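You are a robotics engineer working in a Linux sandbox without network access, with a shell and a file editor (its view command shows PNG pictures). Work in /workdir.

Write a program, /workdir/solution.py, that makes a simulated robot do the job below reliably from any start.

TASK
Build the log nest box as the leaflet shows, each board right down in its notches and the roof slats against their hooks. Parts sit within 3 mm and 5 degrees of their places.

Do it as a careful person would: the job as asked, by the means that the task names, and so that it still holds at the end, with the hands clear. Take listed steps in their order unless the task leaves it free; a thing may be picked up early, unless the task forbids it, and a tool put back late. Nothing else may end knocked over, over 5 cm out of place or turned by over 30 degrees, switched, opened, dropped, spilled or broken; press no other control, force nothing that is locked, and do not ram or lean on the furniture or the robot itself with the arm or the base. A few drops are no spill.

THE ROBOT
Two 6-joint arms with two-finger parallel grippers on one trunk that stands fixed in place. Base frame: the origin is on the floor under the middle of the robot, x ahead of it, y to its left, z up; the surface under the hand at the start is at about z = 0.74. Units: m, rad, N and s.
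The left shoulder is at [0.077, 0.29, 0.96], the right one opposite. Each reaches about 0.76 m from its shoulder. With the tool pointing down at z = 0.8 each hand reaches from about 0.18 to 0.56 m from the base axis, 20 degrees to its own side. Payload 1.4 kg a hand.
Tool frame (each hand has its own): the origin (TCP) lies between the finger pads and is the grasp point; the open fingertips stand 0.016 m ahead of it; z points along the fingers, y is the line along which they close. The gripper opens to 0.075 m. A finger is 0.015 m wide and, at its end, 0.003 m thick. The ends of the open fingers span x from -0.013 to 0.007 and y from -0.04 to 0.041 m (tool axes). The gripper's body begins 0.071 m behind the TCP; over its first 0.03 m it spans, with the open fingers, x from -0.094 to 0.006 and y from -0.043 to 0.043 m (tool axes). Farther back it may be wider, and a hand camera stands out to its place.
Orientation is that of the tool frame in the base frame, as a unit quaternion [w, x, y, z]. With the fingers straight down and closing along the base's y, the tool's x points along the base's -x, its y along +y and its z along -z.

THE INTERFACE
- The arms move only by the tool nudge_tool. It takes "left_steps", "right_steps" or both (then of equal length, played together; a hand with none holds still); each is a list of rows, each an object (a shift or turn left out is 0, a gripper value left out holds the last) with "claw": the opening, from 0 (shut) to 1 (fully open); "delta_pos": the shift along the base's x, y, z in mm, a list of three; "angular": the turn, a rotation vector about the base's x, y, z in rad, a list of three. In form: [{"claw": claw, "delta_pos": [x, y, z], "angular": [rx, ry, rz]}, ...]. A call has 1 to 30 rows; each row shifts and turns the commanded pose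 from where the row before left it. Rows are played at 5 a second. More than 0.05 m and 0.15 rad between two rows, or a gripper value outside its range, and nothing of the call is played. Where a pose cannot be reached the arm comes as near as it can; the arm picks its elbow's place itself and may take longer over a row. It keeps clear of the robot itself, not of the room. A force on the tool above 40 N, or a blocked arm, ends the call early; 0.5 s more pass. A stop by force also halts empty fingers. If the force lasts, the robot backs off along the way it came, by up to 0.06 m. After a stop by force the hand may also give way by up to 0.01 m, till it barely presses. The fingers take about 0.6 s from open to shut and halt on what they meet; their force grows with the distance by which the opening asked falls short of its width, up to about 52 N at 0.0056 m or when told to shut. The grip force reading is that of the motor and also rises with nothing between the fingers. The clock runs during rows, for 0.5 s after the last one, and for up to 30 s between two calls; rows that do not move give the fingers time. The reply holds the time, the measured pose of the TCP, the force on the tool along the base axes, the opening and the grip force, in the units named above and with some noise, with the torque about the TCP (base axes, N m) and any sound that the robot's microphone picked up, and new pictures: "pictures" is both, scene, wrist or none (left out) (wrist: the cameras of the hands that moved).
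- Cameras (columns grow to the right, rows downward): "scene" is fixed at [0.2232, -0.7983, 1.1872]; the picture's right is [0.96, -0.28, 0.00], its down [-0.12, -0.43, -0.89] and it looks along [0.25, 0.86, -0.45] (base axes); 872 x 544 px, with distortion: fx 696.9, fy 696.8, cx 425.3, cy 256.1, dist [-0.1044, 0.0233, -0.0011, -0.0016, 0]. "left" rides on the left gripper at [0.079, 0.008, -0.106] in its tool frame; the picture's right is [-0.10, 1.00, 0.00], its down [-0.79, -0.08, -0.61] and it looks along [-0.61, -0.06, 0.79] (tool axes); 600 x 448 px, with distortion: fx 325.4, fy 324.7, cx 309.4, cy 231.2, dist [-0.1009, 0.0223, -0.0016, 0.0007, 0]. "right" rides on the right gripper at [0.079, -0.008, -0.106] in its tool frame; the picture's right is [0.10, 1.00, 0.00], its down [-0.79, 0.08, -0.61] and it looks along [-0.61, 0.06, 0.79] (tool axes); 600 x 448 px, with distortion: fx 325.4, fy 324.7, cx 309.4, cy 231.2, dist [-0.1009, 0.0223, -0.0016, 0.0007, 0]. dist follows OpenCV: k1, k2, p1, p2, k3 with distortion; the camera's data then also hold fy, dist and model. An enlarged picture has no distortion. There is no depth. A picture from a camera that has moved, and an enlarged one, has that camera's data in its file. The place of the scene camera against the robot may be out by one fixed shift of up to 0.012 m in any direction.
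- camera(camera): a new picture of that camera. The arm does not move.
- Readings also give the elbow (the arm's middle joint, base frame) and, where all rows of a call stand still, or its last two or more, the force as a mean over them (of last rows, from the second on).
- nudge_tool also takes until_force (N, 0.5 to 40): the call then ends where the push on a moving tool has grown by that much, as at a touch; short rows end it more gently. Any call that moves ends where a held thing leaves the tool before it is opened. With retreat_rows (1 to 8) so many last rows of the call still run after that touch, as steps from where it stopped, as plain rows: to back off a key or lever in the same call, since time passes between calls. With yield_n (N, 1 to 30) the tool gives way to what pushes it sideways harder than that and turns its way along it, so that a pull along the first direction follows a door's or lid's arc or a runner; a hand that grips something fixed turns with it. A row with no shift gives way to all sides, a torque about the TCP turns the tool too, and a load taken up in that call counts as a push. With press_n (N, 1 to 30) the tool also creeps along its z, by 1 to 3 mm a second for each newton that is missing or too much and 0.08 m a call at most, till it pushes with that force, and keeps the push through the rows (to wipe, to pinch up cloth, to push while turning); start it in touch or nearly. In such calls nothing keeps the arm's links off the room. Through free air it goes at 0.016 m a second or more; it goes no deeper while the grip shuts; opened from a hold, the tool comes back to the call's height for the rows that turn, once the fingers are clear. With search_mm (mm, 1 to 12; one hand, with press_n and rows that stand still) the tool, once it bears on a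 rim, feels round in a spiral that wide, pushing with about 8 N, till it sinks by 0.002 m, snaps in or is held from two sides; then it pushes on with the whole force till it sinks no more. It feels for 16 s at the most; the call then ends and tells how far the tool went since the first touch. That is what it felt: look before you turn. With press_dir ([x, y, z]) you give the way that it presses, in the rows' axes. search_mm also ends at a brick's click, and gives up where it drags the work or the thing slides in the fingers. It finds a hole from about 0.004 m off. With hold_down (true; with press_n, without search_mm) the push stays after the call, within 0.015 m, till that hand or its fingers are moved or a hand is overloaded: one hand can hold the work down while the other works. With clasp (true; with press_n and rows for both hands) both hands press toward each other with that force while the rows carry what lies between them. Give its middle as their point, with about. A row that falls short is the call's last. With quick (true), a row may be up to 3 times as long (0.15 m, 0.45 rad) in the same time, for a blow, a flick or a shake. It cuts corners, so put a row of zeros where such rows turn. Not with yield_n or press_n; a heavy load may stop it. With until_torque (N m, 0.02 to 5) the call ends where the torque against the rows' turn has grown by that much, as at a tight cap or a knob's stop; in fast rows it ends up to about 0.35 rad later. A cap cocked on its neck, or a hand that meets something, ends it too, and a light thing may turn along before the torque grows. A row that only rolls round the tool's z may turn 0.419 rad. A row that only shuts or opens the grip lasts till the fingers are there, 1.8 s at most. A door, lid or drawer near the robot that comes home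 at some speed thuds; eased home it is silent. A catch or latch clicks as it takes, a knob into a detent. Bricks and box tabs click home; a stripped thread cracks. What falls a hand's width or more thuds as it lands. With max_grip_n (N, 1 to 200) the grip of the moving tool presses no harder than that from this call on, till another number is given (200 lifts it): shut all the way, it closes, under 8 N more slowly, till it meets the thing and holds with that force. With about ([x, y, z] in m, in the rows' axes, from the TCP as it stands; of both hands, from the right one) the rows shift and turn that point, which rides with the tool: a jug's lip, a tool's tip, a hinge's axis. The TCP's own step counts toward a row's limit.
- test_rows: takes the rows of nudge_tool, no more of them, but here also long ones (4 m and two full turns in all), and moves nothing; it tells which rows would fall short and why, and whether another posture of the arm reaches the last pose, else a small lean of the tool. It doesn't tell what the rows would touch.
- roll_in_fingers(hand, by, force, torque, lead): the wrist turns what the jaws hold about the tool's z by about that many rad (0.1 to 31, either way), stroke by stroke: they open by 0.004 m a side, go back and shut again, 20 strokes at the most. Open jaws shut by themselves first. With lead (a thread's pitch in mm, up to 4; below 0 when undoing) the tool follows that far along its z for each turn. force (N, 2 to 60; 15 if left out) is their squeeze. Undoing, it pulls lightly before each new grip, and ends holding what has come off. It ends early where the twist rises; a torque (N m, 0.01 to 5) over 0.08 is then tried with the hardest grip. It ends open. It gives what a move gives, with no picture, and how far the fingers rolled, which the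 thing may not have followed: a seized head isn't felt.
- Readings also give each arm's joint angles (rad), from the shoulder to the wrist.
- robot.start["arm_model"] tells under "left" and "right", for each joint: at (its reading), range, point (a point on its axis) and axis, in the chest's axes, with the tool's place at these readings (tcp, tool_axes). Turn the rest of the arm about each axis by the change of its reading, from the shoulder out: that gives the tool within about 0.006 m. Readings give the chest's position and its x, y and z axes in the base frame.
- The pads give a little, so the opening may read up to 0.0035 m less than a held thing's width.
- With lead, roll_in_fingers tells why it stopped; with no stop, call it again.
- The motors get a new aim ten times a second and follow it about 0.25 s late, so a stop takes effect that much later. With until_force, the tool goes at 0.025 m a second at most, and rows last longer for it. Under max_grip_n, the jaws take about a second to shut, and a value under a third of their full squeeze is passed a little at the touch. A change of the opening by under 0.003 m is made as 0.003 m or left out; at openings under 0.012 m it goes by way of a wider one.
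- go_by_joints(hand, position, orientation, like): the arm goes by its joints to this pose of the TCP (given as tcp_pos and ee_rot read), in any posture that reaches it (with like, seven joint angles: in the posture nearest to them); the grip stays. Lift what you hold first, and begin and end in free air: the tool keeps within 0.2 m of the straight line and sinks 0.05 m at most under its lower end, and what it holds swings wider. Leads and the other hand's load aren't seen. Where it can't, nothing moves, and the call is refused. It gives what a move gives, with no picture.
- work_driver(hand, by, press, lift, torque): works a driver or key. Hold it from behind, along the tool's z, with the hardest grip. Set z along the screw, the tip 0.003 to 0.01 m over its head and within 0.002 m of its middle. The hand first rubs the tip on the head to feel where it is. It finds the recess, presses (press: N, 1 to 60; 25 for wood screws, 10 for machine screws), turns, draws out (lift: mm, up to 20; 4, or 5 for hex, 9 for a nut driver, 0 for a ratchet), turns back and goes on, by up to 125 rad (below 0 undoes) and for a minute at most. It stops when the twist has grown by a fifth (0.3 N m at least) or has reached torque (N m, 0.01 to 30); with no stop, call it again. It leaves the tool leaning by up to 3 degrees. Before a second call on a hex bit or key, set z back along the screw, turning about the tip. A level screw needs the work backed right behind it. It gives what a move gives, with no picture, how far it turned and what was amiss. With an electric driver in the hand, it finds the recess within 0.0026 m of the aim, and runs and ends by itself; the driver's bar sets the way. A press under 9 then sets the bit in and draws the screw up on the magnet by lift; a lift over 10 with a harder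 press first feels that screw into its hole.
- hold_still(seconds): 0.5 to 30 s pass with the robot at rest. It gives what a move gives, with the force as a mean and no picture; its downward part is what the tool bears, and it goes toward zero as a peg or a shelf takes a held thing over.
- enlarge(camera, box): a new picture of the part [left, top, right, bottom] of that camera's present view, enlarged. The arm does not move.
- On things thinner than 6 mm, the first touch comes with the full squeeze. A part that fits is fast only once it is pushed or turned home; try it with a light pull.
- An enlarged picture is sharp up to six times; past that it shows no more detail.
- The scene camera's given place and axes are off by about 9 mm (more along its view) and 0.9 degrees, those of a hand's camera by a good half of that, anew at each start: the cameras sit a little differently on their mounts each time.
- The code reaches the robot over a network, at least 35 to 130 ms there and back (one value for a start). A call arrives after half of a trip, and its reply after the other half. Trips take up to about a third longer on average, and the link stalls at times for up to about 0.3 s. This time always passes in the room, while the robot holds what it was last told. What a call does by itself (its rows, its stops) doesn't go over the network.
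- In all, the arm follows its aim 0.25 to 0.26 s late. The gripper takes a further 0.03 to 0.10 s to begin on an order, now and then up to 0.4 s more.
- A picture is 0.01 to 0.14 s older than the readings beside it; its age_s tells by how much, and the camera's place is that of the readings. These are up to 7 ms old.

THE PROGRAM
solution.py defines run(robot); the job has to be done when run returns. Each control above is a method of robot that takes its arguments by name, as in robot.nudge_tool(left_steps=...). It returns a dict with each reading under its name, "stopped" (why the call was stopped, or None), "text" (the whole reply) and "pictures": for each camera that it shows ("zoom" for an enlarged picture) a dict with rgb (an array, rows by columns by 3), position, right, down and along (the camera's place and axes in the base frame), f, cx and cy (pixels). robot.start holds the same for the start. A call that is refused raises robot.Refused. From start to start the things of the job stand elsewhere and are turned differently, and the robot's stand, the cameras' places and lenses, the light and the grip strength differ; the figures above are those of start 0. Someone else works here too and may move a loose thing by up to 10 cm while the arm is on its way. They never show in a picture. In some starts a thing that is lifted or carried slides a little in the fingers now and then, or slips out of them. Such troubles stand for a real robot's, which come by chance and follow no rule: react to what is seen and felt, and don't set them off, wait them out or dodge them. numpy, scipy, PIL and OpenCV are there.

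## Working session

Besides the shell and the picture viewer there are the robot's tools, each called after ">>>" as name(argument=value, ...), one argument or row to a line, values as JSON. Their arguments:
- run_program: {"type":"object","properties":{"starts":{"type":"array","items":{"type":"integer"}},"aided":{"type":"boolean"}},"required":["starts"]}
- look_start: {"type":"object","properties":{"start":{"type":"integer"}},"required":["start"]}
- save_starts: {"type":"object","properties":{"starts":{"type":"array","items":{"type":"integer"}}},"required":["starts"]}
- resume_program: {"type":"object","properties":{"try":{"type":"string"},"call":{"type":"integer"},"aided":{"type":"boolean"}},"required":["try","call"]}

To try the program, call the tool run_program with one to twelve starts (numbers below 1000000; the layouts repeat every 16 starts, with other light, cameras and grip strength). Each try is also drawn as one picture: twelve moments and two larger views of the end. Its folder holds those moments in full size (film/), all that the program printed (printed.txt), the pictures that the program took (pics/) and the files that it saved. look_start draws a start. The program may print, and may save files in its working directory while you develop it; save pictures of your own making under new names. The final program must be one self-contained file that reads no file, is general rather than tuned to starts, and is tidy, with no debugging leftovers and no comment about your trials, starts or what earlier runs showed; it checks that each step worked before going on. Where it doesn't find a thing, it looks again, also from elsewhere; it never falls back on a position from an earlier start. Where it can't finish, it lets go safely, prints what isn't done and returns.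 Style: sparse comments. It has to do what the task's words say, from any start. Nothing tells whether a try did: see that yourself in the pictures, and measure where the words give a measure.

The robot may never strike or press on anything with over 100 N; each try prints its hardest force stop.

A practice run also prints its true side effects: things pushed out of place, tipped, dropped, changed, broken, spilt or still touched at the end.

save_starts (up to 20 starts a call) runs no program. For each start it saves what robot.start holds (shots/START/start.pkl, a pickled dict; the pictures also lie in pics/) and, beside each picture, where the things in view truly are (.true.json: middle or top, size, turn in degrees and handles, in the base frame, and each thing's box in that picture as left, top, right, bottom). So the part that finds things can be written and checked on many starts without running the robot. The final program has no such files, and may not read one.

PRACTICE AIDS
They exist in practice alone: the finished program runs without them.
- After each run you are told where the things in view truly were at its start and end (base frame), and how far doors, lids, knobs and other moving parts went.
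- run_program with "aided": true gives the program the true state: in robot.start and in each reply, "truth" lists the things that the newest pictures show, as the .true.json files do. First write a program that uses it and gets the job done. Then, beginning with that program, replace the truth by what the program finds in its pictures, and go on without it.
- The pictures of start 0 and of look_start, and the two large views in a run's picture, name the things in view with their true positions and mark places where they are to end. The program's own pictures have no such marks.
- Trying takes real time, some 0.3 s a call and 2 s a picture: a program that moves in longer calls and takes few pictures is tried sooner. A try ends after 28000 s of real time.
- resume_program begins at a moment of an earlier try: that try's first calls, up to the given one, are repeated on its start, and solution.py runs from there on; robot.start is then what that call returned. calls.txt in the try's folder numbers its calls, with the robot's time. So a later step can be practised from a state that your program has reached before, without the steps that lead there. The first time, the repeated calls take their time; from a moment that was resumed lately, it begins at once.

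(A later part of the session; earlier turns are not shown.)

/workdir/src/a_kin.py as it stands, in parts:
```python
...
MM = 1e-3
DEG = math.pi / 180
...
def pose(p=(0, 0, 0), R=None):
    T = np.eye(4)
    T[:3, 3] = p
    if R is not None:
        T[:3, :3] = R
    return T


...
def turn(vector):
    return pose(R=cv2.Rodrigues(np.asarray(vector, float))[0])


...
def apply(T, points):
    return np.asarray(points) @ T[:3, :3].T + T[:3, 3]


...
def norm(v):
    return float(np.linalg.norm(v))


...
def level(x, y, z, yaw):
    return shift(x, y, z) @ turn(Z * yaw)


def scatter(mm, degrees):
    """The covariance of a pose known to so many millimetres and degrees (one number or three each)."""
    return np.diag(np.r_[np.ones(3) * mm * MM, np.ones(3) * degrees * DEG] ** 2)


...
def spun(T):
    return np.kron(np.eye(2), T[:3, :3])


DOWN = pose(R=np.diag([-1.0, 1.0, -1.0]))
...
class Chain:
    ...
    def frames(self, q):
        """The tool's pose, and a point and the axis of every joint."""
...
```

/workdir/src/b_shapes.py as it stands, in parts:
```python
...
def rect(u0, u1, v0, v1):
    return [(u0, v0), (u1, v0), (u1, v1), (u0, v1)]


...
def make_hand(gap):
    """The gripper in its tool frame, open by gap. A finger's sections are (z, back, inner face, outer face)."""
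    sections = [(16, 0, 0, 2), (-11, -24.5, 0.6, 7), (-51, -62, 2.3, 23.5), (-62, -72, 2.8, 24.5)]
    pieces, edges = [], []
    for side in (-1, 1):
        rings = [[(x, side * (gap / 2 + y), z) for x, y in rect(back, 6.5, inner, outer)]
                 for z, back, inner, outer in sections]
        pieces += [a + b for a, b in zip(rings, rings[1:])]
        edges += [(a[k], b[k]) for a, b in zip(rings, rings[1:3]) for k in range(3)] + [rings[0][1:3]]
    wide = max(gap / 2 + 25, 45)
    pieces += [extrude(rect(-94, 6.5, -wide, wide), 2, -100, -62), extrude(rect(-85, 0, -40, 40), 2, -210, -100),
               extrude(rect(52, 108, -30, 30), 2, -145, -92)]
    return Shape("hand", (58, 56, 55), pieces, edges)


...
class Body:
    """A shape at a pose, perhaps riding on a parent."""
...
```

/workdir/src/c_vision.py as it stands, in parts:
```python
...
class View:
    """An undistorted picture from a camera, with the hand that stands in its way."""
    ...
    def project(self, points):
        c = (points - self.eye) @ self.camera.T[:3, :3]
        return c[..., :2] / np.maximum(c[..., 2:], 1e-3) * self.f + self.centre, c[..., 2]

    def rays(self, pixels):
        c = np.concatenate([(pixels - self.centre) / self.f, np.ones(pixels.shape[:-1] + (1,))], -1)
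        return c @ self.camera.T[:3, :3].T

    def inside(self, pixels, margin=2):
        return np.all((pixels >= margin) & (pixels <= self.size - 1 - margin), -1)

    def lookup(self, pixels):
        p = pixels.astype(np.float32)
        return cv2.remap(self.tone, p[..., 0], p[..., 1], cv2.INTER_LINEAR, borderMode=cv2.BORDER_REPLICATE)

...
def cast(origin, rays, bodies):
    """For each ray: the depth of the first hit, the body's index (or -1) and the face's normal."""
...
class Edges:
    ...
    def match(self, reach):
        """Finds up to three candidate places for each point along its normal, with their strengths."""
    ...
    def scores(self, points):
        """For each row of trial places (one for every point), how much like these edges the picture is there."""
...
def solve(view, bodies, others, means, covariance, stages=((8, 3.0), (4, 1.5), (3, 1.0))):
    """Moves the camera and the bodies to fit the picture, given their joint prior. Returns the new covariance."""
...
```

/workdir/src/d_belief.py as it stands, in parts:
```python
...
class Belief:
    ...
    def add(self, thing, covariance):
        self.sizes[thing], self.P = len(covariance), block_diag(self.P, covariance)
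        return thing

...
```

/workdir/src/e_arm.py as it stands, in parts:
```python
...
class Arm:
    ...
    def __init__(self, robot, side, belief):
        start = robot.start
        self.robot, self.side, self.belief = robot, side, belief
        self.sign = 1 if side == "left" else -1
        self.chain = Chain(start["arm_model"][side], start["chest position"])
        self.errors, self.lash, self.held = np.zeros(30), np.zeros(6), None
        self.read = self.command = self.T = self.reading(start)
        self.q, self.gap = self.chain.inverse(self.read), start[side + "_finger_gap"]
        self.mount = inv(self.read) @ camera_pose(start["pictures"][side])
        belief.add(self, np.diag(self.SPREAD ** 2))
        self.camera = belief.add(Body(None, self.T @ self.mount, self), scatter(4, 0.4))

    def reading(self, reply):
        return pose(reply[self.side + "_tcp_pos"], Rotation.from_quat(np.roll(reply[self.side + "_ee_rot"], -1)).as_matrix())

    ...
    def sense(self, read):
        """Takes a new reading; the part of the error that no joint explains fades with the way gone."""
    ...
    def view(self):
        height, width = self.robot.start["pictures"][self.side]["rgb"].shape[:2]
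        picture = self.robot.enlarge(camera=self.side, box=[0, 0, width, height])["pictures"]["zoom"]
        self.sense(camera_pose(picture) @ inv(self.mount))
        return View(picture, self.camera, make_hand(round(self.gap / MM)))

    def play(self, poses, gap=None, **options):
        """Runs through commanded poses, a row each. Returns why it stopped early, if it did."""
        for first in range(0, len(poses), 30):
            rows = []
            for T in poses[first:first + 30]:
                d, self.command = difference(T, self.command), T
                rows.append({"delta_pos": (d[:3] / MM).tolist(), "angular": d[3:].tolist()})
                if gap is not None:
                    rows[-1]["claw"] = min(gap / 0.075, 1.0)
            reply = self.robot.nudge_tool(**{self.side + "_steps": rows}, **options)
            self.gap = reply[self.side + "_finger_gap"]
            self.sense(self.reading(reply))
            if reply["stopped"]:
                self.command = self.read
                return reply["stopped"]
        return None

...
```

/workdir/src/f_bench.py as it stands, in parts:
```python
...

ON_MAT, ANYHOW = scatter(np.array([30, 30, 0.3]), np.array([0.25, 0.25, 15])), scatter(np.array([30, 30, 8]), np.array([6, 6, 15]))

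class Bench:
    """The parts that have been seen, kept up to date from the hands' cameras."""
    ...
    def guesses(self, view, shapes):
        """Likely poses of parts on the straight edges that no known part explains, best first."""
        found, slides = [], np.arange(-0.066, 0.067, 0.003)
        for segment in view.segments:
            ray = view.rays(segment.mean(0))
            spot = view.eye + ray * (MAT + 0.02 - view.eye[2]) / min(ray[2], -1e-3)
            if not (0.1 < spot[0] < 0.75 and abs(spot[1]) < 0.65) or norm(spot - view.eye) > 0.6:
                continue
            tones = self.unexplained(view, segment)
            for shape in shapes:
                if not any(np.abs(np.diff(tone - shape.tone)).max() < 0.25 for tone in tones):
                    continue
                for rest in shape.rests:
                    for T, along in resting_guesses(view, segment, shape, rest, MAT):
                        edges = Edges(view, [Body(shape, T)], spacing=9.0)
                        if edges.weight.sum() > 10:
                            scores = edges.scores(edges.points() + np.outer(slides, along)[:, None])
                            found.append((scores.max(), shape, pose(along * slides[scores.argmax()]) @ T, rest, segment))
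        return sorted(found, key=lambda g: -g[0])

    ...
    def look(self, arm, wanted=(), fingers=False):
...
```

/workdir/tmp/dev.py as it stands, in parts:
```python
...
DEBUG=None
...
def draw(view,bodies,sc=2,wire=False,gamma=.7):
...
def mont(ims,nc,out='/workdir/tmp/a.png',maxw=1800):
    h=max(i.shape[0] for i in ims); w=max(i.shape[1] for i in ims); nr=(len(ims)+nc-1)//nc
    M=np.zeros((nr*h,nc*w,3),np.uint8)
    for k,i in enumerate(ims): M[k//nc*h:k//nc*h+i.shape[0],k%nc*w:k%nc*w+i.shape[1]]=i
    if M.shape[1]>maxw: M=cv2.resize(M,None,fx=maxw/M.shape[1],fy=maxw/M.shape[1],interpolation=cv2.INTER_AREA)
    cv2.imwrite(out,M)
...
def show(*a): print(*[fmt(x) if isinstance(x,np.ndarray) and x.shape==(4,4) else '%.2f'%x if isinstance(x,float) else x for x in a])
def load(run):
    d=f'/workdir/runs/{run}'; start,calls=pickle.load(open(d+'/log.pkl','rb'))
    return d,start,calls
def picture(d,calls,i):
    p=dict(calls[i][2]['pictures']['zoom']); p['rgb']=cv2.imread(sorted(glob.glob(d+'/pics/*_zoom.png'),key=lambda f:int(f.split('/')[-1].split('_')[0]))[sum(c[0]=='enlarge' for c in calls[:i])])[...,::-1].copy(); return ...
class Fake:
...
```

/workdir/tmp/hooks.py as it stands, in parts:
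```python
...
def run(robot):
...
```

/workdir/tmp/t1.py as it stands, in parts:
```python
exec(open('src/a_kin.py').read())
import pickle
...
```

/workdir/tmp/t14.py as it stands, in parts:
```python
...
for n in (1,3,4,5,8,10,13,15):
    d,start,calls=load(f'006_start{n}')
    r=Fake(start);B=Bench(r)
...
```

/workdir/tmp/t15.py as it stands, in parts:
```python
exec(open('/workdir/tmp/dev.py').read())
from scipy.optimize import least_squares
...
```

```bash
cd /workdir && python3 - <<'E'
s=open('src/b_shapes.py').read()
s=s.replace("sections = [(16, 0, 0, 2), (-11, -24.5, 0.6, 7), (-51, -62, 2.3, 23.5), (-62, -72, 2.8, 24.5)]","sections = [(16, -3.8, 0, 2.6), (9, -11.1, 0, 3.9), (-11, -28.6, 0.7, 7.4), (-48, -62.1, 3.2, 22.8), (-62, -72, 3.5, 25)]")
s=s.replace("rect(back, 6.5, inner, outer)","rect(back, 6.7, inner, outer)").replace("rings[1:3])","rings[1:4])").replace("rect(-94, 6.5, -wide","rect(-94, 6.7, -wide")
open('src/b_shapes.py','w').write(s)
s=open('src/e_arm.py').read()
s=s.replace("        self.camera = belief.add(Body(None, self.T @ self.mount, self), scatter(4, 0.4))","""        loose = spun(self.mount) @ scatter((3, 3, 7), 0.35) @ spun(self.mount).T
        self.camera = belief.add(Body(None, self.T @ self.mount, self), loose)""")
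open('src/e_arm.py','w').write(s)
s=open('src/a_kin.py').read()
s=s.replace("np.r_[np.ones(3) * mm * MM, np.ones(3) * degrees * DEG] ** 2","np.r_[np.full(3, MM) * mm, np.full(3, DEG) * degrees] ** 2")
open('src/a_kin.py','w').write(s)
s=open('src/c_vision.py').read()
s=s.replace('''    def lookup(self''','''    def frames(self, shape, T):
        return self.inside(self.project(apply(T, shape.corners))[0], -4).all()

    def lookup(self''')
open('src/c_vision.py','w').write(s)
s=open('src/f_bench.py').read()
s=s.replace("scatter(np.array([30, 30, 0.3]), np.array([0.25, 0.25, 15])), scatter(np.array([30, 30, 8]), np.array([6, 6, 15]))","scatter((30, 30, 0.3), (0.25, 0.25, 15)), scatter((30, 30, 8), (6, 6, 15))")
s=s.replace('''                            found.append((scores.max(), shape, pose(along * slides[scores.argmax()]) @ T, rest, segment))
''','''                            T = pose(along * slides[scores.argmax()]) @ T
                            if view.frames(shape, T):
                                found.append((scores.max(), shape, T, rest, segment))
''')
open('src/f_bench.py','w').write(s)
E
cat > tmp/t16.py <<'E'
exec(open('/workdir/tmp/dev.py').read())
def truth(n):
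    T={}
    for c in ('scene','left','right'):
        for t in json.load(open(f'shots/{n%16}/pics/000_{c}.true.json'))['things']: T[tuple(t['centre'])]=t
    return list(T.values())
def replay(run,verbose=False,pics=()):
    global DEBUG
    d,start,calls=load(run);r=Fake(start);B=Bench(r);ims=[];k=0;t0=time.time()
    log=[];DEBUG=show if verbose else lambda *a:log.append(a)
    for i,c in enumerate(calls):
        if c[0]=='nudge_tool':
            arm=B.arms['right_steps' in c[1]];arm.sense(arm.reading(c[2]))
        else:
            arm=B.arms[c[1]['camera']=='right'];r.pic=picture(d,calls,i);t=time.time()
            v=B.look(arm,KIT if k else (),True)
            if verbose: print('==',k,arm.side,'%.1fs'%(time.time()-t),len(B.parts))
            if k in pics: ims.append(draw(v,B.parts,1.5))
            k+=1
    TT=truth(int(run.split('start')[1]));out=[]
    for p in B.parts:
        t=min(TT,key=lambda t:norm(np.array(t['centre'][:2])-p.T[:2,3]));e=(p.T[:2,3]-t['centre'][:2])*1000
        if norm(e)<20 and p.shape.name.split()[-1] in t['name'] and abs(p.T[2,2])>.99: out.append(e)
        else: show('   ',p.shape.name,p.T)
    print(run,[sum(p.shape is s for p in B.parts) for s in KIT],'err',np.mean(out,0),np.std(out,0),'lost',sum(l[0]=='lost' for l in log),'%.0fs'%(time.time()-t0))
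    if ims: mont(ims,2)
    return B,log
if __name__=='__main__':
  if len(sys.argv)>1: replay('006_start'+sys.argv[1],sys.argv[2]=='v',[int(a) for a in sys.argv[3:]])
  else:
    for n in (1,3,4,5,8,10,13,15):
        B,log=replay(f'006_start{n}')
        for s in KIT:
            h=[l[5] for l in log if l[0]=='try' and l[1]==s.name and l[3]>.7 and not l[6] and l[4]>20]
            if h: print('      hue',s.name,len(h),np.min(h,0),np.max(h,0))
E
python3 tmp/t16.py
```

```text
    gable (204.2 193.3 748.6 | -88.4 tilt 5.2)
    wall board (198.6 346.7 766.2 | 92.6 tilt 3.1)
    gable (210.0 196.7 749.9 | 93.9 tilt 5.1)
    gable (705.1 -194.8 750.0 | 9.3 tilt 0.0)
    roof slat (490.3 -291.0 754.0 | 26.0 tilt 0.0)
    wall board (579.6 95.5 754.6 | -105.0 tilt 85.4)
    gable (660.6 -116.9 756.0 | -128.6 tilt 90.0)
006_start1 [11, 1, 6, 4, 0] err [-5.62 -4.63] [1.82 0.58] lost 9 34s
      hue wall board 9 [0.07 0.15] [0.24 0.24]
      hue floor 1 [0.04 0.19] [0.04 0.19]
      hue gable 2 [0.02 0.06] [0.05 0.07]
      hue roof slat 4 [-0.22  0.24] [-0.17  0.29]
    ridge (262.9 168.6 755.5 | -176.0 tilt 6.2)
    wall board (526.6 90.8 756.0 | -84.7 tilt 90.0)
    wall board (260.5 588.2 769.8 | -175.3 tilt 0.0)
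    wall board (489.5 604.2 769.8 | 4.2 tilt 0.0)
    ridge (614.0 626.9 750.0 | -175.2 tilt 0.0)
    gable (629.0 -230.2 750.0 | 12.9 tilt 0.0)
    roof slat (435.3 -286.0 754.0 | 2.1 tilt 0.0)
    ridge (272.1 -142.3 750.1 | -0.6 tilt 0.0)
    gable (163.5 -14.9 750.0 | -89.5 tilt 0.0)
006_start3 [9, 1, 4, 2, 3] err [-3.91  4.6 ] [8.02 0.88] lost 2 27s
      hue wall board 7 [0.03 0.14] [0.26 0.25]
      hue floor 1 [0.04 0.17] [0.04 0.17]
      hue gable 2 [-0.01  0.05] [0.02 0.07]
      hue roof slat 2 [-0.25  0.24] [-0.18  0.27]
      hue ridge 1 [0.18 0.17] [0.18 0.17]
    ridge (496.3 27.9 750.4 | 168.2 tilt 0.1)
    roof slat (360.6 -329.5 754.0 | 170.3 tilt 0.1)
    ridge (606.4 534.0 761.8 | 167.3 tilt 6.9)
    wall board (269.2 440.1 769.8 | 77.1 tilt 0.0)
    gable (157.9 -415.5 750.9 | -91.1 tilt 0.4)
    gable (199.3 -27.7 750.0 | -102.6 tilt 0.0)
    ridge (226.0 22.6 750.0 | -102.6 tilt 0.0)
006_start4 [11, 1, 4, 4, 3] err [-3.17 -7.93] [5.53 1.91] lost 6 44s
      hue wall board 10 [-0.    0.06] [0.21 0.16]
      hue floor 1 [-0.01  0.1 ] [-0.01  0.1 ]
      hue gable 3 [-0.03 -0.11] [0.11 0.05]
      hue roof slat 3 [-0.3   0.18] [-0.23  0.21]
      hue ridge 1 [0.11 0.07] [0.11 0.07]
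    gable (480.7 249.0 750.4 | 177.6 tilt 3.0)
    roof slat (464.6 -269.7 754.0 | -2.7 tilt 0.0)
    gable (670.2 -220.6 750.0 | 10.1 tilt 0.0)
    ridge (268.7 -2.7 750.1 | 87.3 tilt 0.0)
    gable (710.1 -227.2 756.0 | 90.5 tilt 90.0)
006_start5 [7, 1, 5, 4, 1] err [-2.26  3.88] [0.69 1.67] lost 7 40s
      hue wall board 10 [0.03 0.05] [0.2  0.16]
      hue floor 1 [0.03 0.11] [0.03 0.11]
      hue gable 4 [-0.04 -0.12] [0.04 0.02]
      hue roof slat 4 [-0.27  0.18] [-0.2   0.22]
      hue ridge 2 [0.16 0.08] [0.17 0.1 ]
    ridge (301.2 192.5 750.4 | -76.7 tilt 0.1)
    gable (665.6 360.1 743.3 | -160.6 tilt 1.9)
    roof slat (490.9 -25.6 754.0 | -166.7 tilt 0.0)
    wall board (403.9 581.6 769.8 | -166.9 tilt 0.0)
    ridge (128.3 562.0 750.0 | 102.8 tilt 0.0)
    wall board (274.6 -299.4 769.8 | 103.0 tilt 0.0)
    wall board (232.2 -72.8 769.8 | -77.1 tilt 0.0)
    gable (173.4 -346.4 750.0 | -89.4 tilt 0.0)
    wall board (201.4 60.6 769.8 | -76.8 tilt 0.0)
    wall board (169.2 73.5 769.8 | -89.4 tilt 0.0)
006_start8 [13, 1, 4, 4, 2] err [-1.06  4.49] [2.3  1.09] lost 2 30s
      hue wall board 9 [0.06 0.07] [0.22 0.17]
      hue floor 1 [0.05 0.15] [0.05 0.15]
      hue gable 4 [-0.12 -0.1 ] [0.11 0.11]
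      hue roof slat 4 [-0.35  0.18] [-0.16  0.29]
      hue ridge 2 [0.19 0.1 ] [0.33 0.19]
    ridge (269.2 -22.9 750.2 | -89.5 tilt 0.2)
    ridge (163.2 646.7 750.0 | -86.0 tilt 0.0)
    roof slat (476.0 -294.2 754.0 | -24.8 tilt 0.0)
    gable (720.6 -304.9 755.1 | 0.8 tilt 2.4)
    ridge (208.7 -289.2 750.0 | -85.7 tilt 0.0)
    ridge (205.0 -149.3 748.7 | -85.8 tilt 3.7)
    ridge (192.7 11.4 752.4 | 94.2 tilt 3.8)
006_start10 [10, 1, 3, 4, 5] err [-3.28  1.15] [0.54 0.26] lost 4 33s
      hue wall board 10 [0.06 0.1 ] [0.16 0.15]
      hue floor 1 [0.02 0.15] [0.02 0.15]
      hue gable 2 [ 0.02 -0.01] [0.04 0.03]
      hue roof slat 4 [-0.27  0.18] [-0.23  0.24]
      hue ridge 2 [0.17 0.11] [0.26 0.12]
    ridge (297.6 -104.2 754.6 | -105.6 tilt 0.2)
    roof slat (428.7 -404.5 754.0 | 164.6 tilt 0.0)
    ridge (197.5 -180.1 761.1 | 76.5 tilt 3.8)
006_start13 [9, 1, 2, 1, 2] err [-6.45 -3.53] [1.24 0.61] lost 3 41s
      hue wall board 9 [0.01 0.05] [0.07 0.14]
      hue floor 1 [-0.02  0.11] [-0.02  0.11]
      hue gable 2 [-0.03 -0.04] [ 0.01 -0.02]
      hue roof slat 1 [-0.22  0.12] [-0.22  0.12]
      hue ridge 2 [0.11 0.02] [0.18 0.07]
    ridge (342.5 -17.5 750.1 | -75.1 tilt 0.0)
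    roof slat (610.3 -209.5 754.0 | 14.7 tilt 0.0)
    wall board (267.2 -78.2 769.8 | -75.2 tilt 0.0)
    ridge (295.4 -227.0 745.7 | 104.8 tilt 5.9)
    wall board (257.4 13.7 770.1 | -75.4 tilt 4.6)
    wall board (274.2 -56.1 769.8 | 105.4 tilt 0.0)
006_start15 [13, 1, 2, 4, 2] err [ 0.98 -5.48] [1.71 0.63] lost 10 44s
      hue wall board 10 [0.01 0.08] [0.25 0.18]
      hue floor 1 [0.03 0.14] [0.03 0.14]
      hue gable 4 [-0.03 -0.08] [0.1  0.09]
      hue roof slat 4 [-0.21  0.17] [-0.19  0.2 ]
      hue ridge 2 [0.17 0.1 ] [0.25 0.12]
```

```bash
cd /workdir && python3 tmp/t16.py 13 v 1 2 6 7 8 9 | grep -v '^guess' | cut -c1-130 | awk '!/try/ || ($0 ~ /False (True|False)$/)' | head -90
```

```text
== 0 right 0.1s 0
try floor (421.1 -175.7 750.0 | -98.7 tilt 0.0) 0.90 62.65 [-0.02  0.11] False True
try wall board (402.6 135.9 769.8 | -16.9 tilt 0.0) 0.89 36.44 [0.06 0.1 ] False True
try ridge (293.6 -112.2 754.1 | -107.3 tilt 2.3) 0.75 51.31 [0.11 0.07] False False
try wall board (390.5 93.3 769.8 | -16.9 tilt 0.0) 0.87 48.16 [0.07 0.13] False True
try wall board (554.9 43.1 769.8 | -16.9 tilt 0.0) 0.77 16.98 [0.02 0.07] False True
try wall board (415.9 179.4 769.8 | 163.2 tilt 0.0) 0.88 38.00 [0.07 0.1 ] False True
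try wall board (554.9 43.3 769.8 | -16.8 tilt 0.0) 0.77 16.58 [0.01 0.07] False True
try wall board (377.8 50.4 769.8 | 163.2 tilt 0.0) 0.84 35.76 [0.03 0.09] False True
try wall board (555.2 43.7 769.8 | 163.1 tilt 0.0) 0.77 16.75 [0.01 0.06] False True
try wall board (542.3 0.4 769.8 | -17.0 tilt 0.0) 0.81 17.15 [0.02 0.16] False True
try wall board (541.8 -0.1 769.8 | -17.1 tilt 0.0) 0.81 17.15 [0.02 0.16] False True
== 1 left 11.1s 6
try wall board (579.1 134.8 769.8 | -15.9 tilt 0.0) 0.80 19.92 [0.06 0.1 ] False True
try wall board (579.1 134.9 769.8 | 164.1 tilt 0.0) 0.80 19.92 [0.06 0.11] False True
try wall board (543.3 4.8 769.8 | 164.0 tilt 0.0) 0.83 19.44 [0.03 0.13] False True
try wall board (543.3 4.7 769.8 | -16.0 tilt 0.0) 0.83 19.44 [0.03 0.13] False True
try wall board (543.3 4.3 769.8 | -16.1 tilt 0.0) 0.83 19.44 [0.03 0.13] False True
try wall board (555.4 48.0 769.8 | -16.0 tilt 0.0) 0.78 19.72 [0.02 0.07] False True
try wall board (555.6 48.1 769.8 | 164.0 tilt 0.0) 0.78 19.72 [0.03 0.07] False True
try wall board (555.2 48.1 769.8 | -16.0 tilt 0.0) 0.78 19.72 [0.03 0.07] False True
== 2 left 3.9s 6
try wall board (426.5 227.0 769.8 | -16.3 tilt 0.0) 0.96 59.32 [0.01 0.08] False True
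try wall board (591.8 179.0 769.8 | -16.2 tilt 0.0) 0.85 36.43 [0.03 0.08] False True
try wall board (579.6 135.6 769.8 | 163.8 tilt 0.0) 0.85 39.87 [0.02 0.1 ] False True
try wall board (566.8 92.5 769.8 | -16.3 tilt 0.0) 0.84 45.58 [0.04 0.14] False True
try wall board (577.8 439.4 769.8 | 165.2 tilt 0.0) 0.45 33.89 [0.15 0.08] False True
try wall board (475.8 465.6 769.8 | 165.1 tilt 0.0) 0.47 42.61 [0.12 0.11] False True
try wall board (580.2 437.9 769.8 | -13.3 tilt 0.0) 0.43 34.80 [0.1  0.12] False True
try wall board (525.7 449.7 769.8 | -12.2 tilt 0.0) 0.41 37.84 [0.13 0.08] False True
try ridge (391.2 584.2 745.8 | -104.2 tilt 3.7) 0.71 63.72 [0.18 0.02] False False
try wall board (462.2 464.2 769.8 | -13.7 tilt 0.0) 0.43 44.24 [0.2  0.04] False True
try wall board (765.6 559.1 756.0 | -103.7 tilt 90.0) 0.47 18.28 [0.16 0.19] False True
try wall board (578.6 451.5 769.8 | -14.5 tilt 0.0) 0.33 33.89 [0.02 0.07] False True
try gable (646.7 615.7 756.0 | 75.8 tilt 90.0) 0.46 27.36 [-0.07 -0.03] False True
try wall board (580.3 453.2 769.4 | -15.2 tilt 4.6) 0.33 34.90 [0.07 0.09] False False
== 3 left 4.9s 11
lost ridge (389.3 583.4 745.7 | -104.0 tilt 3.7)
try ridge (415.1 553.1 750.0 | 75.8 tilt 0.0) 0.36 23.71 [0.16 0.07] False True
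try ridge (415.2 553.0 750.0 | 75.7 tilt 0.0) 0.36 23.71 [0.18 0.07] False True
try ridge (415.0 553.1 750.0 | -104.4 tilt 0.0) 0.36 23.71 [0.18 0.09] False True
try wall board (302.2 389.4 769.8 | -103.8 tilt 0.0) 0.43 54.78 [0.17 0.19] False True
try wall board (306.1 404.8 769.8 | -103.7 tilt 0.0) 0.44 55.18 [0.16 0.19] False True
try wall board (302.6 390.6 769.8 | -103.8 tilt 0.0) 0.44 54.78 [0.16 0.19] False True
try gable (410.9 532.1 756.0 | 76.3 tilt 90.0) 0.42 24.68 [-0.06 -0.03] False True
try wall board (440.0 568.1 756.0 | -103.8 tilt 90.0) 0.43 24.54 [0.21 0.21] False True
try gable (410.9 532.2 756.0 | 76.3 tilt 90.0) 0.42 24.68 [-0.06 -0.03] False True
try ridge (415.1 553.1 750.0 | -104.2 tilt 0.0) 0.36 23.71 [0.16 0.07] False True
try floor (500.3 561.7 750.0 | 166.4 tilt 0.0) 0.45 30.92 [0.1  0.26] False True
== 4 left 3.7s 10
try ridge (285.5 537.0 750.0 | 9.9 tilt 0.0) 0.55 74.13 [0.23 0.05] False True
try wall board (370.3 481.1 769.8 | -4.3 tilt 0.0) 0.41 60.28 [0.11 0.12] False True
try wall board (289.1 484.1 769.8 | -179.5 tilt 0.0) 0.37 53.21 [0.37 0.1 ] False True
try wall board (295.8 484.2 769.8 | -179.4 tilt 0.0) 0.40 52.17 [0.36 0.1 ] False True
try gable (420.8 474.8 750.0 | -8.9 tilt 0.0) 0.35 52.35 [-0.16 -0.12] False True
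try wall board (236.8 482.4 769.8 | -9.1 tilt 0.0) 0.36 55.58 [0.25 0.18] False True
try wall board (236.8 482.4 769.8 | -9.1 tilt 0.0) 0.36 55.58 [0.24 0.18] False True
try wall board (426.3 615.7 769.8 | -104.2 tilt 0.0) 0.36 46.91 [0.08 0.11] False True
try ridge (416.9 556.8 750.0 | -104.0 tilt 0.0) 0.41 77.57 [0.23 0.11] False True
== 5 left 3.3s 11
try gable (243.5 -447.8 750.0 | 164.6 tilt 0.0) 0.88 58.21 [-0.03 -0.04] False True
try gable (405.0 -492.0 750.0 | -15.3 tilt 0.0) 0.84 40.55 [ 0.01 -0.02] False True
try ridge (542.6 -268.7 750.0 | 75.0 tilt 0.0) 0.52 45.44 [0.23 0.09] False True
try wall board (557.6 -262.7 756.0 | -104.9 tilt 90.0) 0.48 44.09 [0.19 0.17] False True
try wall board (561.8 -247.3 756.0 | -104.8 tilt 90.0) 0.47 46.20 [0.19 0.17] False True
try ridge (542.4 -269.2 750.0 | 75.0 tilt 0.0) 0.51 45.44 [0.23 0.09] False True
try gable (440.9 -361.2 750.0 | -31.2 tilt 0.0) 0.39 31.11 [ 0.17 -0.03] False True
try wall board (566.0 -231.8 756.0 | 82.4 tilt 90.0) 0.41 45.89 [0.19 0.16] False True
try gable (412.6 -373.6 750.0 | 149.5 tilt 0.0) 0.35 29.25 [ 0.16 -0.01] False True
== 6 right 2.7s 13
try ridge (541.3 -309.8 750.0 | -97.3 tilt 0.0) 0.43 75.42 [0.24 0.09] False True
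try ridge (542.5 -299.0 750.0 | -97.5 tilt 0.0) 0.44 74.42 [0.24 0.09] False True
try ridge (553.5 -255.5 750.0 | 72.4 tilt 0.0) 0.36 69.24 [0.24 0.09] False True
try ridge (541.8 -307.0 750.0 | 82.6 tilt 0.0) 0.43 75.42 [0.24 0.09] False True
try gable (630.9 -459.2 750.0 | -7.5 tilt 0.0) 0.57 34.53 [0.06 0.04] False True
try gable (720.5 -542.0 756.0 | -62.7 tilt 90.0) 0.46 27.52 [0.06 0.04] False True
try ridge (516.4 -414.7 750.0 | -108.9 tilt 0.0) 0.32 72.30 [0.26 0.1 ] False True
try ridge (529.5 -366.6 750.0 | 78.6 tilt 0.0) 0.36 74.56 [0.25 0.09] False True
try ridge (543.6 -294.5 750.0 | 82.6 tilt 0.0) 0.43 74.42 [0.24 0.09] False True
try ridge (517.0 -406.2 750.0 | -106.8 tilt 0.0) 0.29 72.30 [0.26 0.1 ] False True
try ridge (542.8 -297.1 750.0 | 82.5 tilt 0.0) 0.43 74.42 [0.24 0.08] False True
try ridge (517.9 -409.2 750.0 | 71.2 tilt 0.0) 0.31 72.30 [0.26 0.1 ] False True
== 7 right 3.4s 14
lost ridge (285.0 539.0 750.0 | 10.3 tilt 0.0)
try ridge (546.2 -290.8 750.0 | -97.5 tilt 0.0) 0.45 84.18 [0.23 0.09] False True
try ridge (547.5 -281.4 750.0 | 82.5 tilt 0.0) 0.46 77.30 [0.23 0.09] False True
try wall board (544.6 8.8 769.8 | -15.7 tilt 0.0) 0.81 43.03 [0.01 0.05] False True
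try ridge (545.6 -294.5 750.0 | -97.6 tilt 0.0) 0.45 84.18 [0.24 0.09] False True
try ridge (547.5 -281.2 750.0 | 82.5 tilt 0.0) 0.47 77.30 [0.23 0.09] False True
try ridge (547.5 -281.3 750.0 | -97.5 tilt 0.0) 0.47 77.30 [0.23 0.09] False True
```

View /workdir/tmp/a.png

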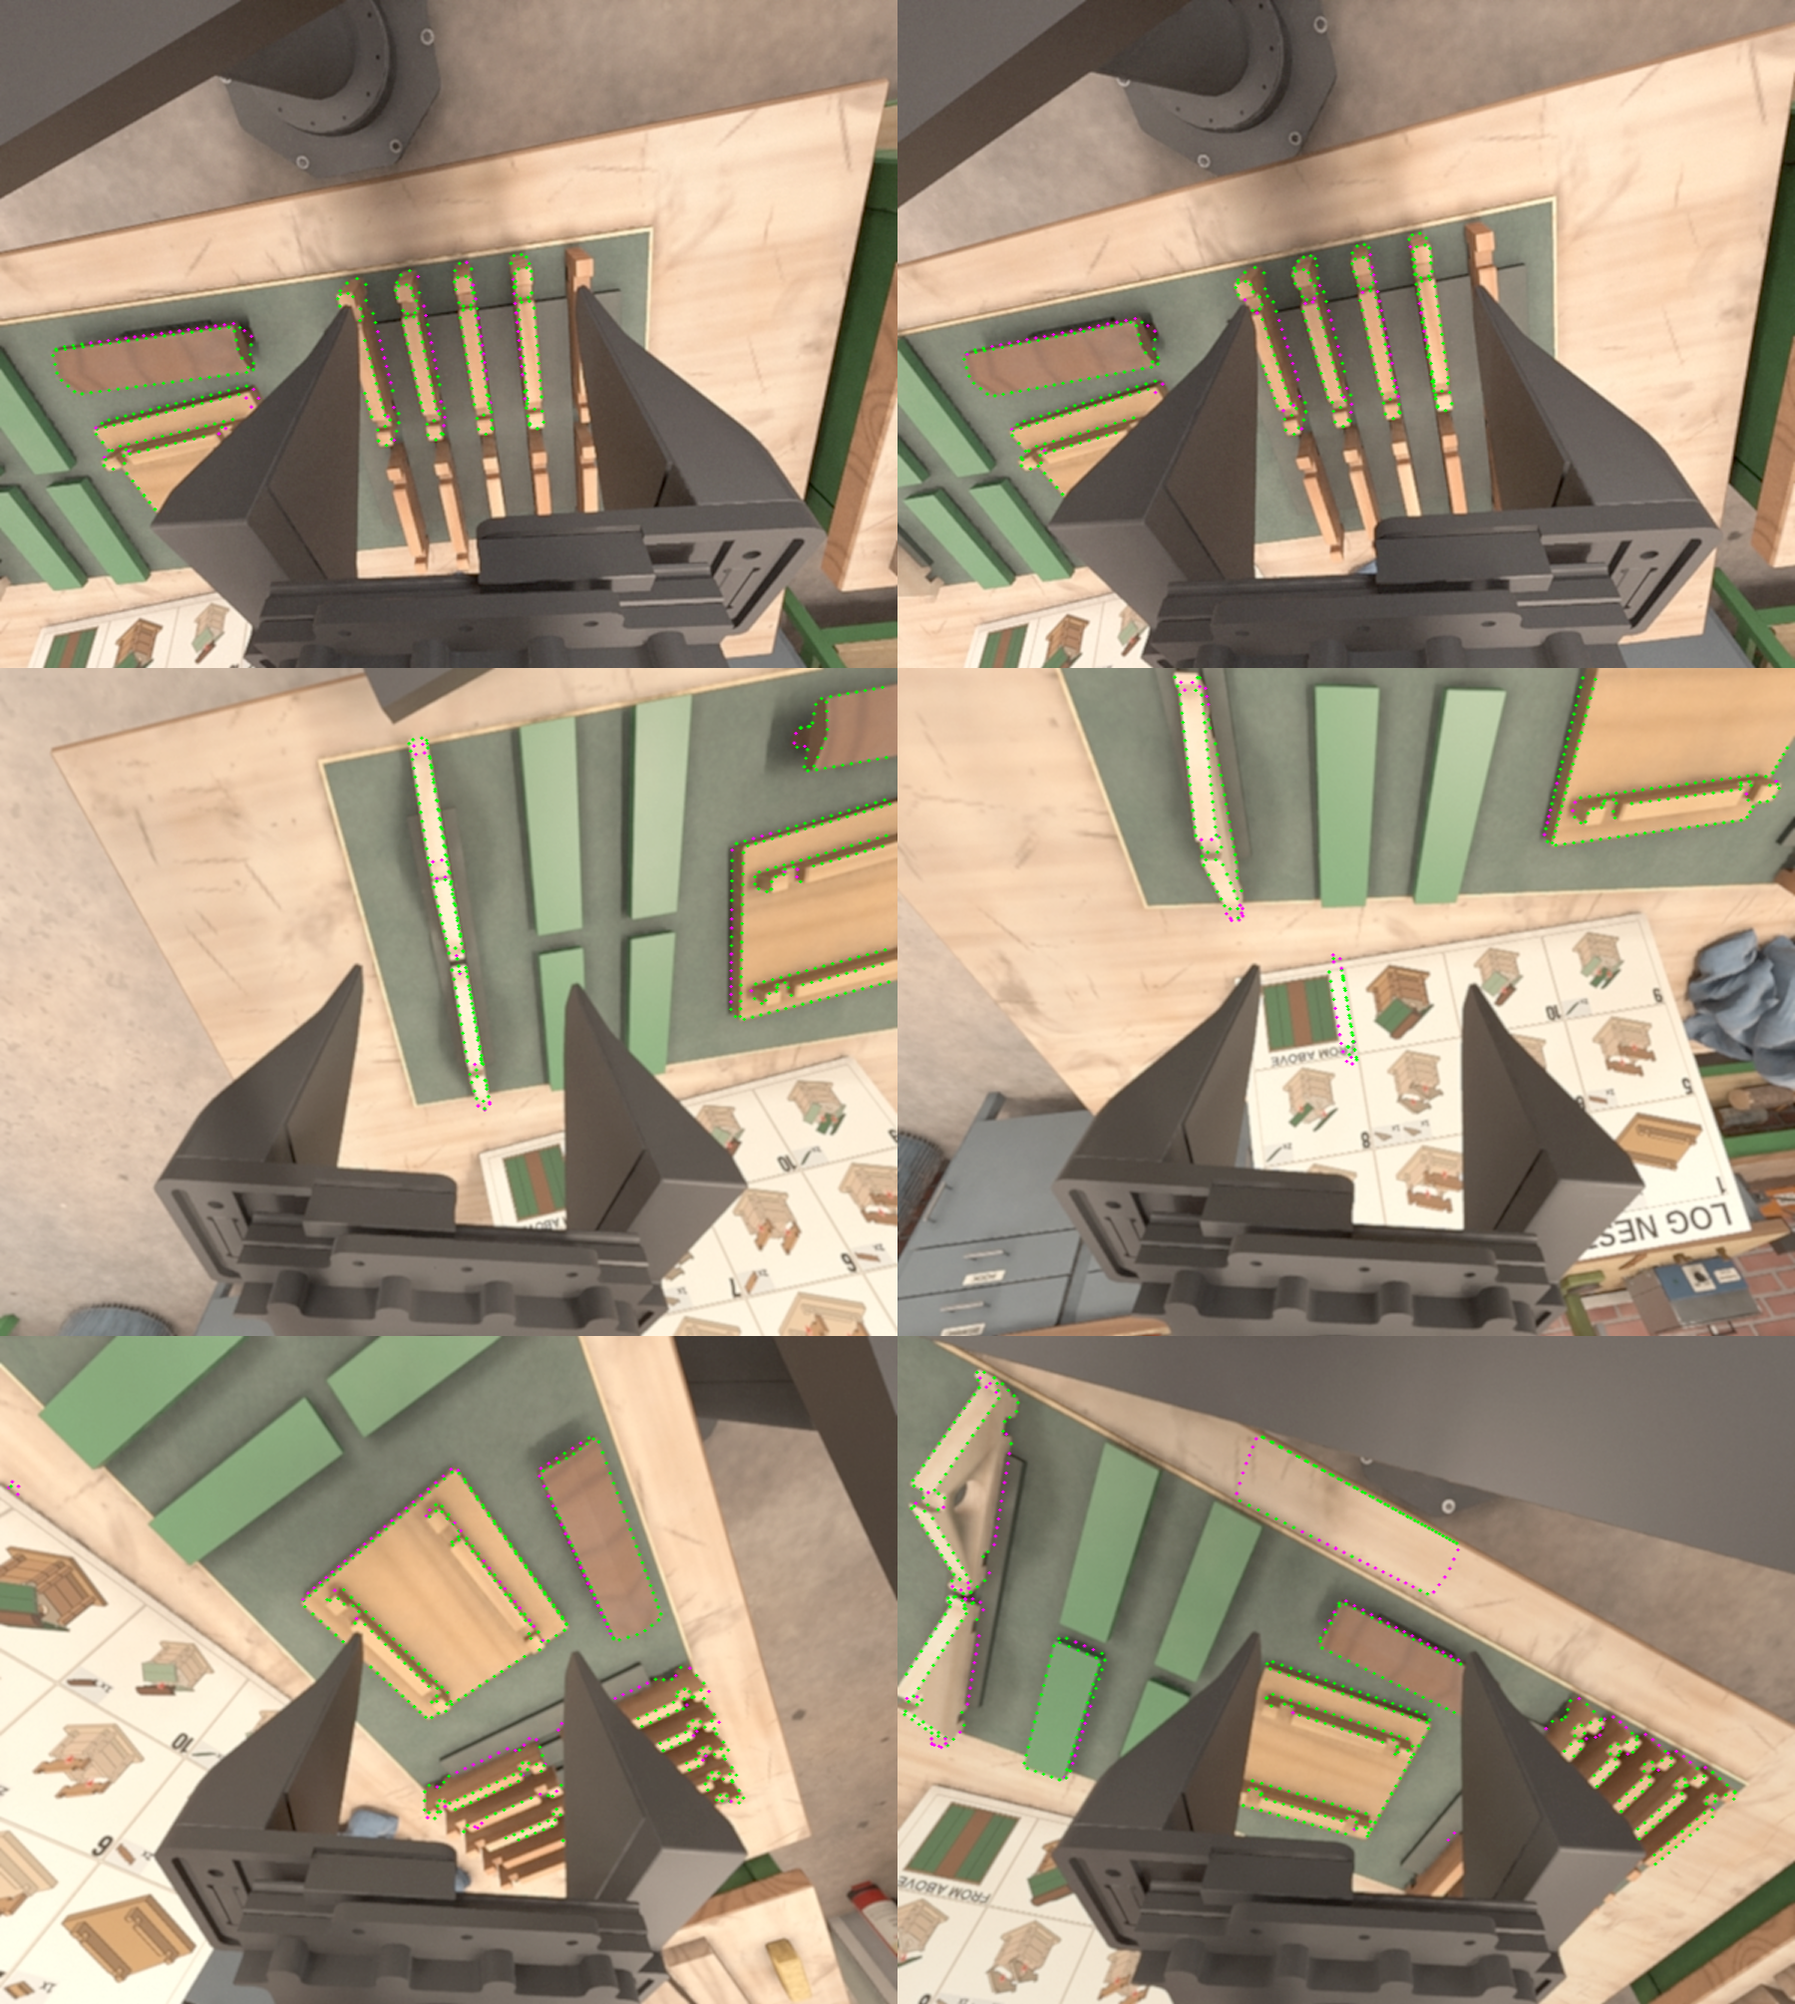

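```bash
cd /workdir && cat runs/006_start*/notes.txt | cut -c1-250 | head -20; python3 - <<'E'
exec(open('/workdir/tmp/dev.py').read())
d,start,calls=load('006_start13')
for c in calls:
    if c[0]=='nudge_tool':
        k=list(c[1])[0];h=k.split('_')[0];print(h,len(c[1][k]),np.sum([r['delta_pos'] for r in c[1][k]],0),c[2][h+'_tcp_pos'],c[2]['stopped'],'%.1f'%c[3])
        if c[2]['stopped']: print(c[2]['text'][:600])
E
```

```text
right 8 [ -78.36 -243.41   28.47] [0.2396, -0.4811, 0.9969] None 2.6
left 10 [ -63.44 -308.12    9.03] [0.3044, 0.1775, 0.9771] None 2.7
left 6 [140.65  40.95  -0.52] [0.3172, 0.1773, 0.976] None 1.2
left 10 [ 42.22 212.24 -10.22] [0.3594, 0.3915, 0.9635] None 2.8
left 5 [-141.51   28.56   11.05] [0.2203, 0.4201, 0.9751] None 1.6
left 6 [-61.3  141.21  19.92] [0.1551, 0.5604, 0.9965] None 2.9
right 6 [ 58.19 141.94 -21.68] [0.2679, -0.4419, 0.9879] None 1.3
right 5 [144.92  30.6   -9.31] [0.41, -0.4103, 0.9773] None 1.7
right 10 [-42.37 209.48  10.23] [0.3723, -0.2057, 0.9849] None 3.1
right 6 [-142.72   38.83   -1.3 ] [0.2299, -0.169, 0.9828] None 2.1
```

```bash
cd /workdir && python3 - <<'E'
exec(open('/workdir/tmp/dev.py').read())
import re,collections
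cnt=collections.Counter()
for n in (1,3,4,5,8,10,13,15):
  d,start,calls=load(f'006_start{n}')
  print(n,start['left_tcp_pos'],start['right_tcp_pos'],start['left_ee_rot'])
  for i,c in enumerate(calls):
    if c[0]=='nudge_tool':
        extra=[l for l in c[2]['text'].split('\n') if not re.match(r'(clock|left_|right_|chest|left joints|right joints)',l)]
        if extra: print('   ',i,extra if n in(13,1) else [e[:90] for e in extra])
d,start,calls=load('006_start13')
print(calls[2][2]['text']); print(calls[2][2].keys())
E
```

```text
1 [0.3233, 0.0901, 0.9711] [0.298, -0.1418, 1.0177] [0.006, 0.002, 1.0, -0.003]
    0 ['right hand out of reach, approached as far as the arm can: row 8 (row 8: joint 4 at its end (1 is at the shoulder); short by 0.03 m and 0.07 rad)']
    2 ['left hand out of reach, approached as far as the arm can: row 4 (row 4: joint 4 at its end (1 is at the shoulder); short by 0.008 m and 0.07 rad)']
    4 ['left hand out of reach, approached as far as the arm can: row 2 (row 2: joint 4 at its end (1 is at the shoulder); short by 0.036 m and 0.122 rad)']
    12 ['right hand out of reach, approached as far as the arm can: row 2 (row 2: joint 4 at its end (1 is at the shoulder); short by 0.031 m and 0.122 rad)']
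    16 ['right hand out of reach, approached as far as the arm can: row 7 (row 7: joint 4 at its end (1 is at the shoulder); short by 0.012 m and 0.07 rad)']
3 [0.2754, 0.4477, 1.0157] [0.3433, -0.1948, 0.9714] [0.004, -0.001, 1.0, 0.01]
    0 ['right hand out of reach, approached as far as the arm can: row 10 (row 10: joint 4 at its ']
    2 ['left hand out of reach, approached as far as the arm can: row 5 (row 5: joint 4 at its end']
    4 ['left hand out of reach, approached as far as the arm can: row 2 (row 2: joint 4 at its end']
    8 ['left hand out of reach, approached as far as the arm can: row 4 (row 4: joint 4 at its end']
    10 ['left hand out of reach, approached as far as the arm can: row 3 (row 3: joint 4 at its end']
    12 ['right hand out of reach, approached as far as the arm can: row 2 (row 2: joint 4 at its en']
4 [0.3207, 0.0984, 0.9703] [0.2931, -0.1612, 1.0177] [0.003, 0.0, 1.0, 0.001]
    0 ['right hand out of reach, approached as far as the arm can: row 10 (row 10: joint 4 at its ']
    2 ['left hand out of reach, approached as far as the arm can: row 4 (row 4: joint 4 at its end']
    4 ['left hand out of reach, approached as far as the arm can: row 2 (row 2: joint 4 at its end']
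    12 ['right hand out of reach, approached as far as the arm can: row 2 (row 2: joint 4 at its en']
5 [0.3126, 0.1224, 0.9717] [0.3102, -0.1271, 1.003] [0.002, 0.0, 1.0, 0.002]
    0 ['right hand out of reach, approached as far as the arm can: row 11 (row 11: joint 4 at its ']
    2 ['left hand out of reach, approached as far as the arm can: row 4 (row 4: joint 4 at its end']
    4 ['left hand out of reach, approached as far as the arm can: row 2 (row 2: joint 4 at its end']
    12 ['right hand out of reach, approached as far as the arm can: row 2 (row 2: joint 4 at its en']
    16 ['right hand out of reach, approached as far as the arm can: row 10 (row 10: joint 4 at its ']
8 [0.2691, 0.348, 0.9712] [0.3106, -0.3676, 0.9683] [0.001, 0.004, 1.0, -0.003]
    0 ['right hand out of reach, approached as far as the arm can: row 8 (row 8: joint 4 at its en']
    2 ['left hand out of reach, approached as far as the arm can: row 6 (row 6: joint 4 at its end']
    4 ['left hand out of reach, approached as far as the arm can: row 2 (row 2: joint 4 at its end']
    12 ['right hand out of reach, approached as far as the arm can: row 3 (row 3: joint 4 at its en']
10 [0.2759, 0.4417, 0.9691] [0.3479, -0.1901, 0.9713] [-0.003, -0.001, 1.0, 0.011]
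    0 ['right hand out of reach, approached as far as the arm can: row 9 (row 9: joint 4 at its en']
    2 ['left hand out of reach, approached as far as the arm can: row 8 (row 8: joint 4 at its end']
    4 ['left hand out of reach, approached as far as the arm can: row 2 (row 2: joint 4 at its end']
    12 ['right hand out of reach, approached as far as the arm can: row 2 (row 2: joint 4 at its en']
13 [0.303, 0.3866, 0.9706] [0.2979, -0.2581, 0.9714] [-0.004, 0.0, 1.0, 0.0]
    0 ['right hand out of reach, approached as far as the arm can: row 7 (row 7: joint 4 at its end (1 is at the shoulder); short by 0.007 m and 0.017 rad)']
    2 ['left hand out of reach, approached as far as the arm can: row 7 (row 7: joint 4 at its end (1 is at the shoulder); short by 0.024 m and 0.052 rad)']
    4 ['left hand out of reach, approached as far as the arm can: row 2 (row 2: joint 4 at its end (1 is at the shoulder); short by 0.029 m and 0.105 rad)']
    12 ['right hand out of reach, approached as far as the arm can: row 3 (row 3: joint 4 at its end (1 is at the shoulder); short by 0.031 m and 0.122 rad)']
    16 ['right hand out of reach, approached as far as the arm can: row 10 (row 10: joint 4 at its end (1 is at the shoulder); short by 0.007 m and 0.035 rad)']
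15 [0.3118, 0.1173, 0.9723] [0.3064, -0.1272, 0.9719] [0.001, 0.002, 1.0, -0.005]
    0 ['right hand out of reach, approached as far as the arm can: row 11 (row 11: joint 4 at its ']
    2 ['left hand out of reach, approached as far as the arm can: row 4 (row 4: joint 4 at its end']
    4 ['left hand out of reach, approached as far as the arm can: row 2 (row 2: joint 4 at its end']
    12 ['right hand out of reach, approached as far as the arm can: row 2 (row 2: joint 4 at its en']
clock: 4.2
left_tcp_pos: [0.3044, 0.1775, 0.9771]
left_ee_rot: [-0.111, 0.17, 0.979, -0.002]
left_force: [1.3, -0.7, 0.4]
left_torque: [-0.03, 0.01, -0.01]
left_finger_gap: 0.075
left_grip_force: 0.1
left_joint angles: [0.419, 0.367, 0.0, 1.461, 1.527, 1.515, 0.068]
left_elbow: [0.1651, 0.2528, 1.2062]
left hand out of reach, approached as far as the arm can: row 7 (row 7: joint 4 at its end (1 is at the shoulder); short by 0.024 m and 0.052 rad)
right_tcp_pos: [0.2397, -0.481, 0.997]
right_ee_rot: [-0.071, 0.345, 0.935, 0.025]
right_force: [-1.0, 0.1, -0.1]
right_torque: [-0.02, -0.04, -0.01]
right_finger_gap: 0.075
right_grip_force: 0.0
right_joint angles: [-0.77, 0.239, 0.0, 1.527, 1.527, 1.583, -0.063]
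right_elbow: [0.119, -0.3581, 1.2161]
left joints allow a turn about the tool's z of: [2.094, -2.094]
chest position: [0.0, 0.0001, 0.9602]
chest axes: [[1.0, 0.0, 0.0], [0.0, 1.0, 0.0], [0.0, 0.0, 1.0]]
dict_keys(['stopped', 'text', 'clock', 'left_tcp_pos', 'left_ee_rot', 'left_force', 'left_torque', 'left_finger_gap', 'left_grip_force', 'left_joint angles', 'left_elbow', 'left hand out of reach, approached as far as the arm can', 'right_tcp_pos', 'right_ee_rot', 'right_force', 'right_torque', 'right_finger_gap', 'right_grip_force', 'right_joint angles', 'right_elbow', "left joints allow a turn about the tool's z of", 'chest position', 'chest axes', 'pictures'])
```

```bash
cd /workdir && cat > tmp/t17.py <<'E'
exec(open('/workdir/tmp/dev.py').read())
s0=pickle.load(open('shots/0/start.pkl','rb'));B=Bench(Fake(s0));arm=B.arms[0]
def tool(x,y,z,yaw=0,pitch=0): return level(x,y,z,yaw*DEG)@DOWN@turn(Y*pitch*DEG)
rng=np.random.default_rng(0)
P=[]
while len(P)<400:
    x,y=rng.uniform(.2,.68),rng.uniform(-.05,.62)
    if np.hypot(x-.06,y-.3)<.62: P.append(apply(level(x,y,.77,rng.choice([rng.normal(0,.2),rng.uniform(0,3.14)])),np.outer(np.linspace(-.078,.078,9),X)))
P=np.array(P)
v=View(dict(rgb=np.zeros((448,600,3),np.uint8),f=288.,cx=305.,cy=228.),arm.camera,make_hand(75))
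g=np.stack(np.meshgrid(np.arange(0,600,4.),np.arange(0,448,4.)),-1)
mask=(cast(v.eye,v.rays(g.reshape(-1,2)),v.riders)[1]>=0).reshape(g.shape[:2])
C=[];S=[]
for x in np.arange(.2,.48,.04):
  for y in np.arange(.04,.56,.06):
    for z in (.93,.97):
      for yaw in range(-60,61,20):
        for p in (-10,0,10):
            T=tool(x,y,z,yaw,p);q,s=arm.chain.solve(T)
            if s<.03 or abs(q[5])>1.0: continue
            arm.camera.T=T@arm.mount;px,d=v.project(P)
            ins=v.inside(px,20).all(1);ij=(px/4).astype(int).clip(0,[149,111])
            vis=1-mask[ij[...,1],ij[...,0]].mean(1)
            C.append((round(x,2),round(y,2),z,yaw,p));S.append(ins*(vis>.85)*(np.linalg.norm(P[:,4]-v.eye,axis=1)<.46))
S=np.array(S,float);print(len(C))
for n in (4,5):
  ch=list(rng.integers(len(C),size=n))
  for it in range(5):
    for k in range(n):
        rest=S[[c for j,c in enumerate(ch) if j!=k]].sum(0); ch[k]=(1-.25**(rest+S)).mean(1).argmax()
  c=S[ch].sum(0);print([C[k] for k in ch],(c>0).mean(),(c>1).mean())
E
python3 tmp/t17.py | sed 's/np.float64//g'
```

```text
1447
[((0.44), (0.4), 0.97, 40, -10), ((0.4), (0.16), 0.97, -40, -10), ((0.2), (0.28), 0.97, 0, 0), ((0.24), (0.4), 0.97, 0, 0)] 0.93 0.26
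[((0.36), (0.22), 0.97, -60, -10), ((0.2), (0.4), 0.97, 0, 0), ((0.44), (0.4), 0.97, 60, -10), ((0.44), (0.28), 0.97, 0, -10), ((0.24), (0.22), 0.97, 20, 0)] 0.9525 0.5325
```

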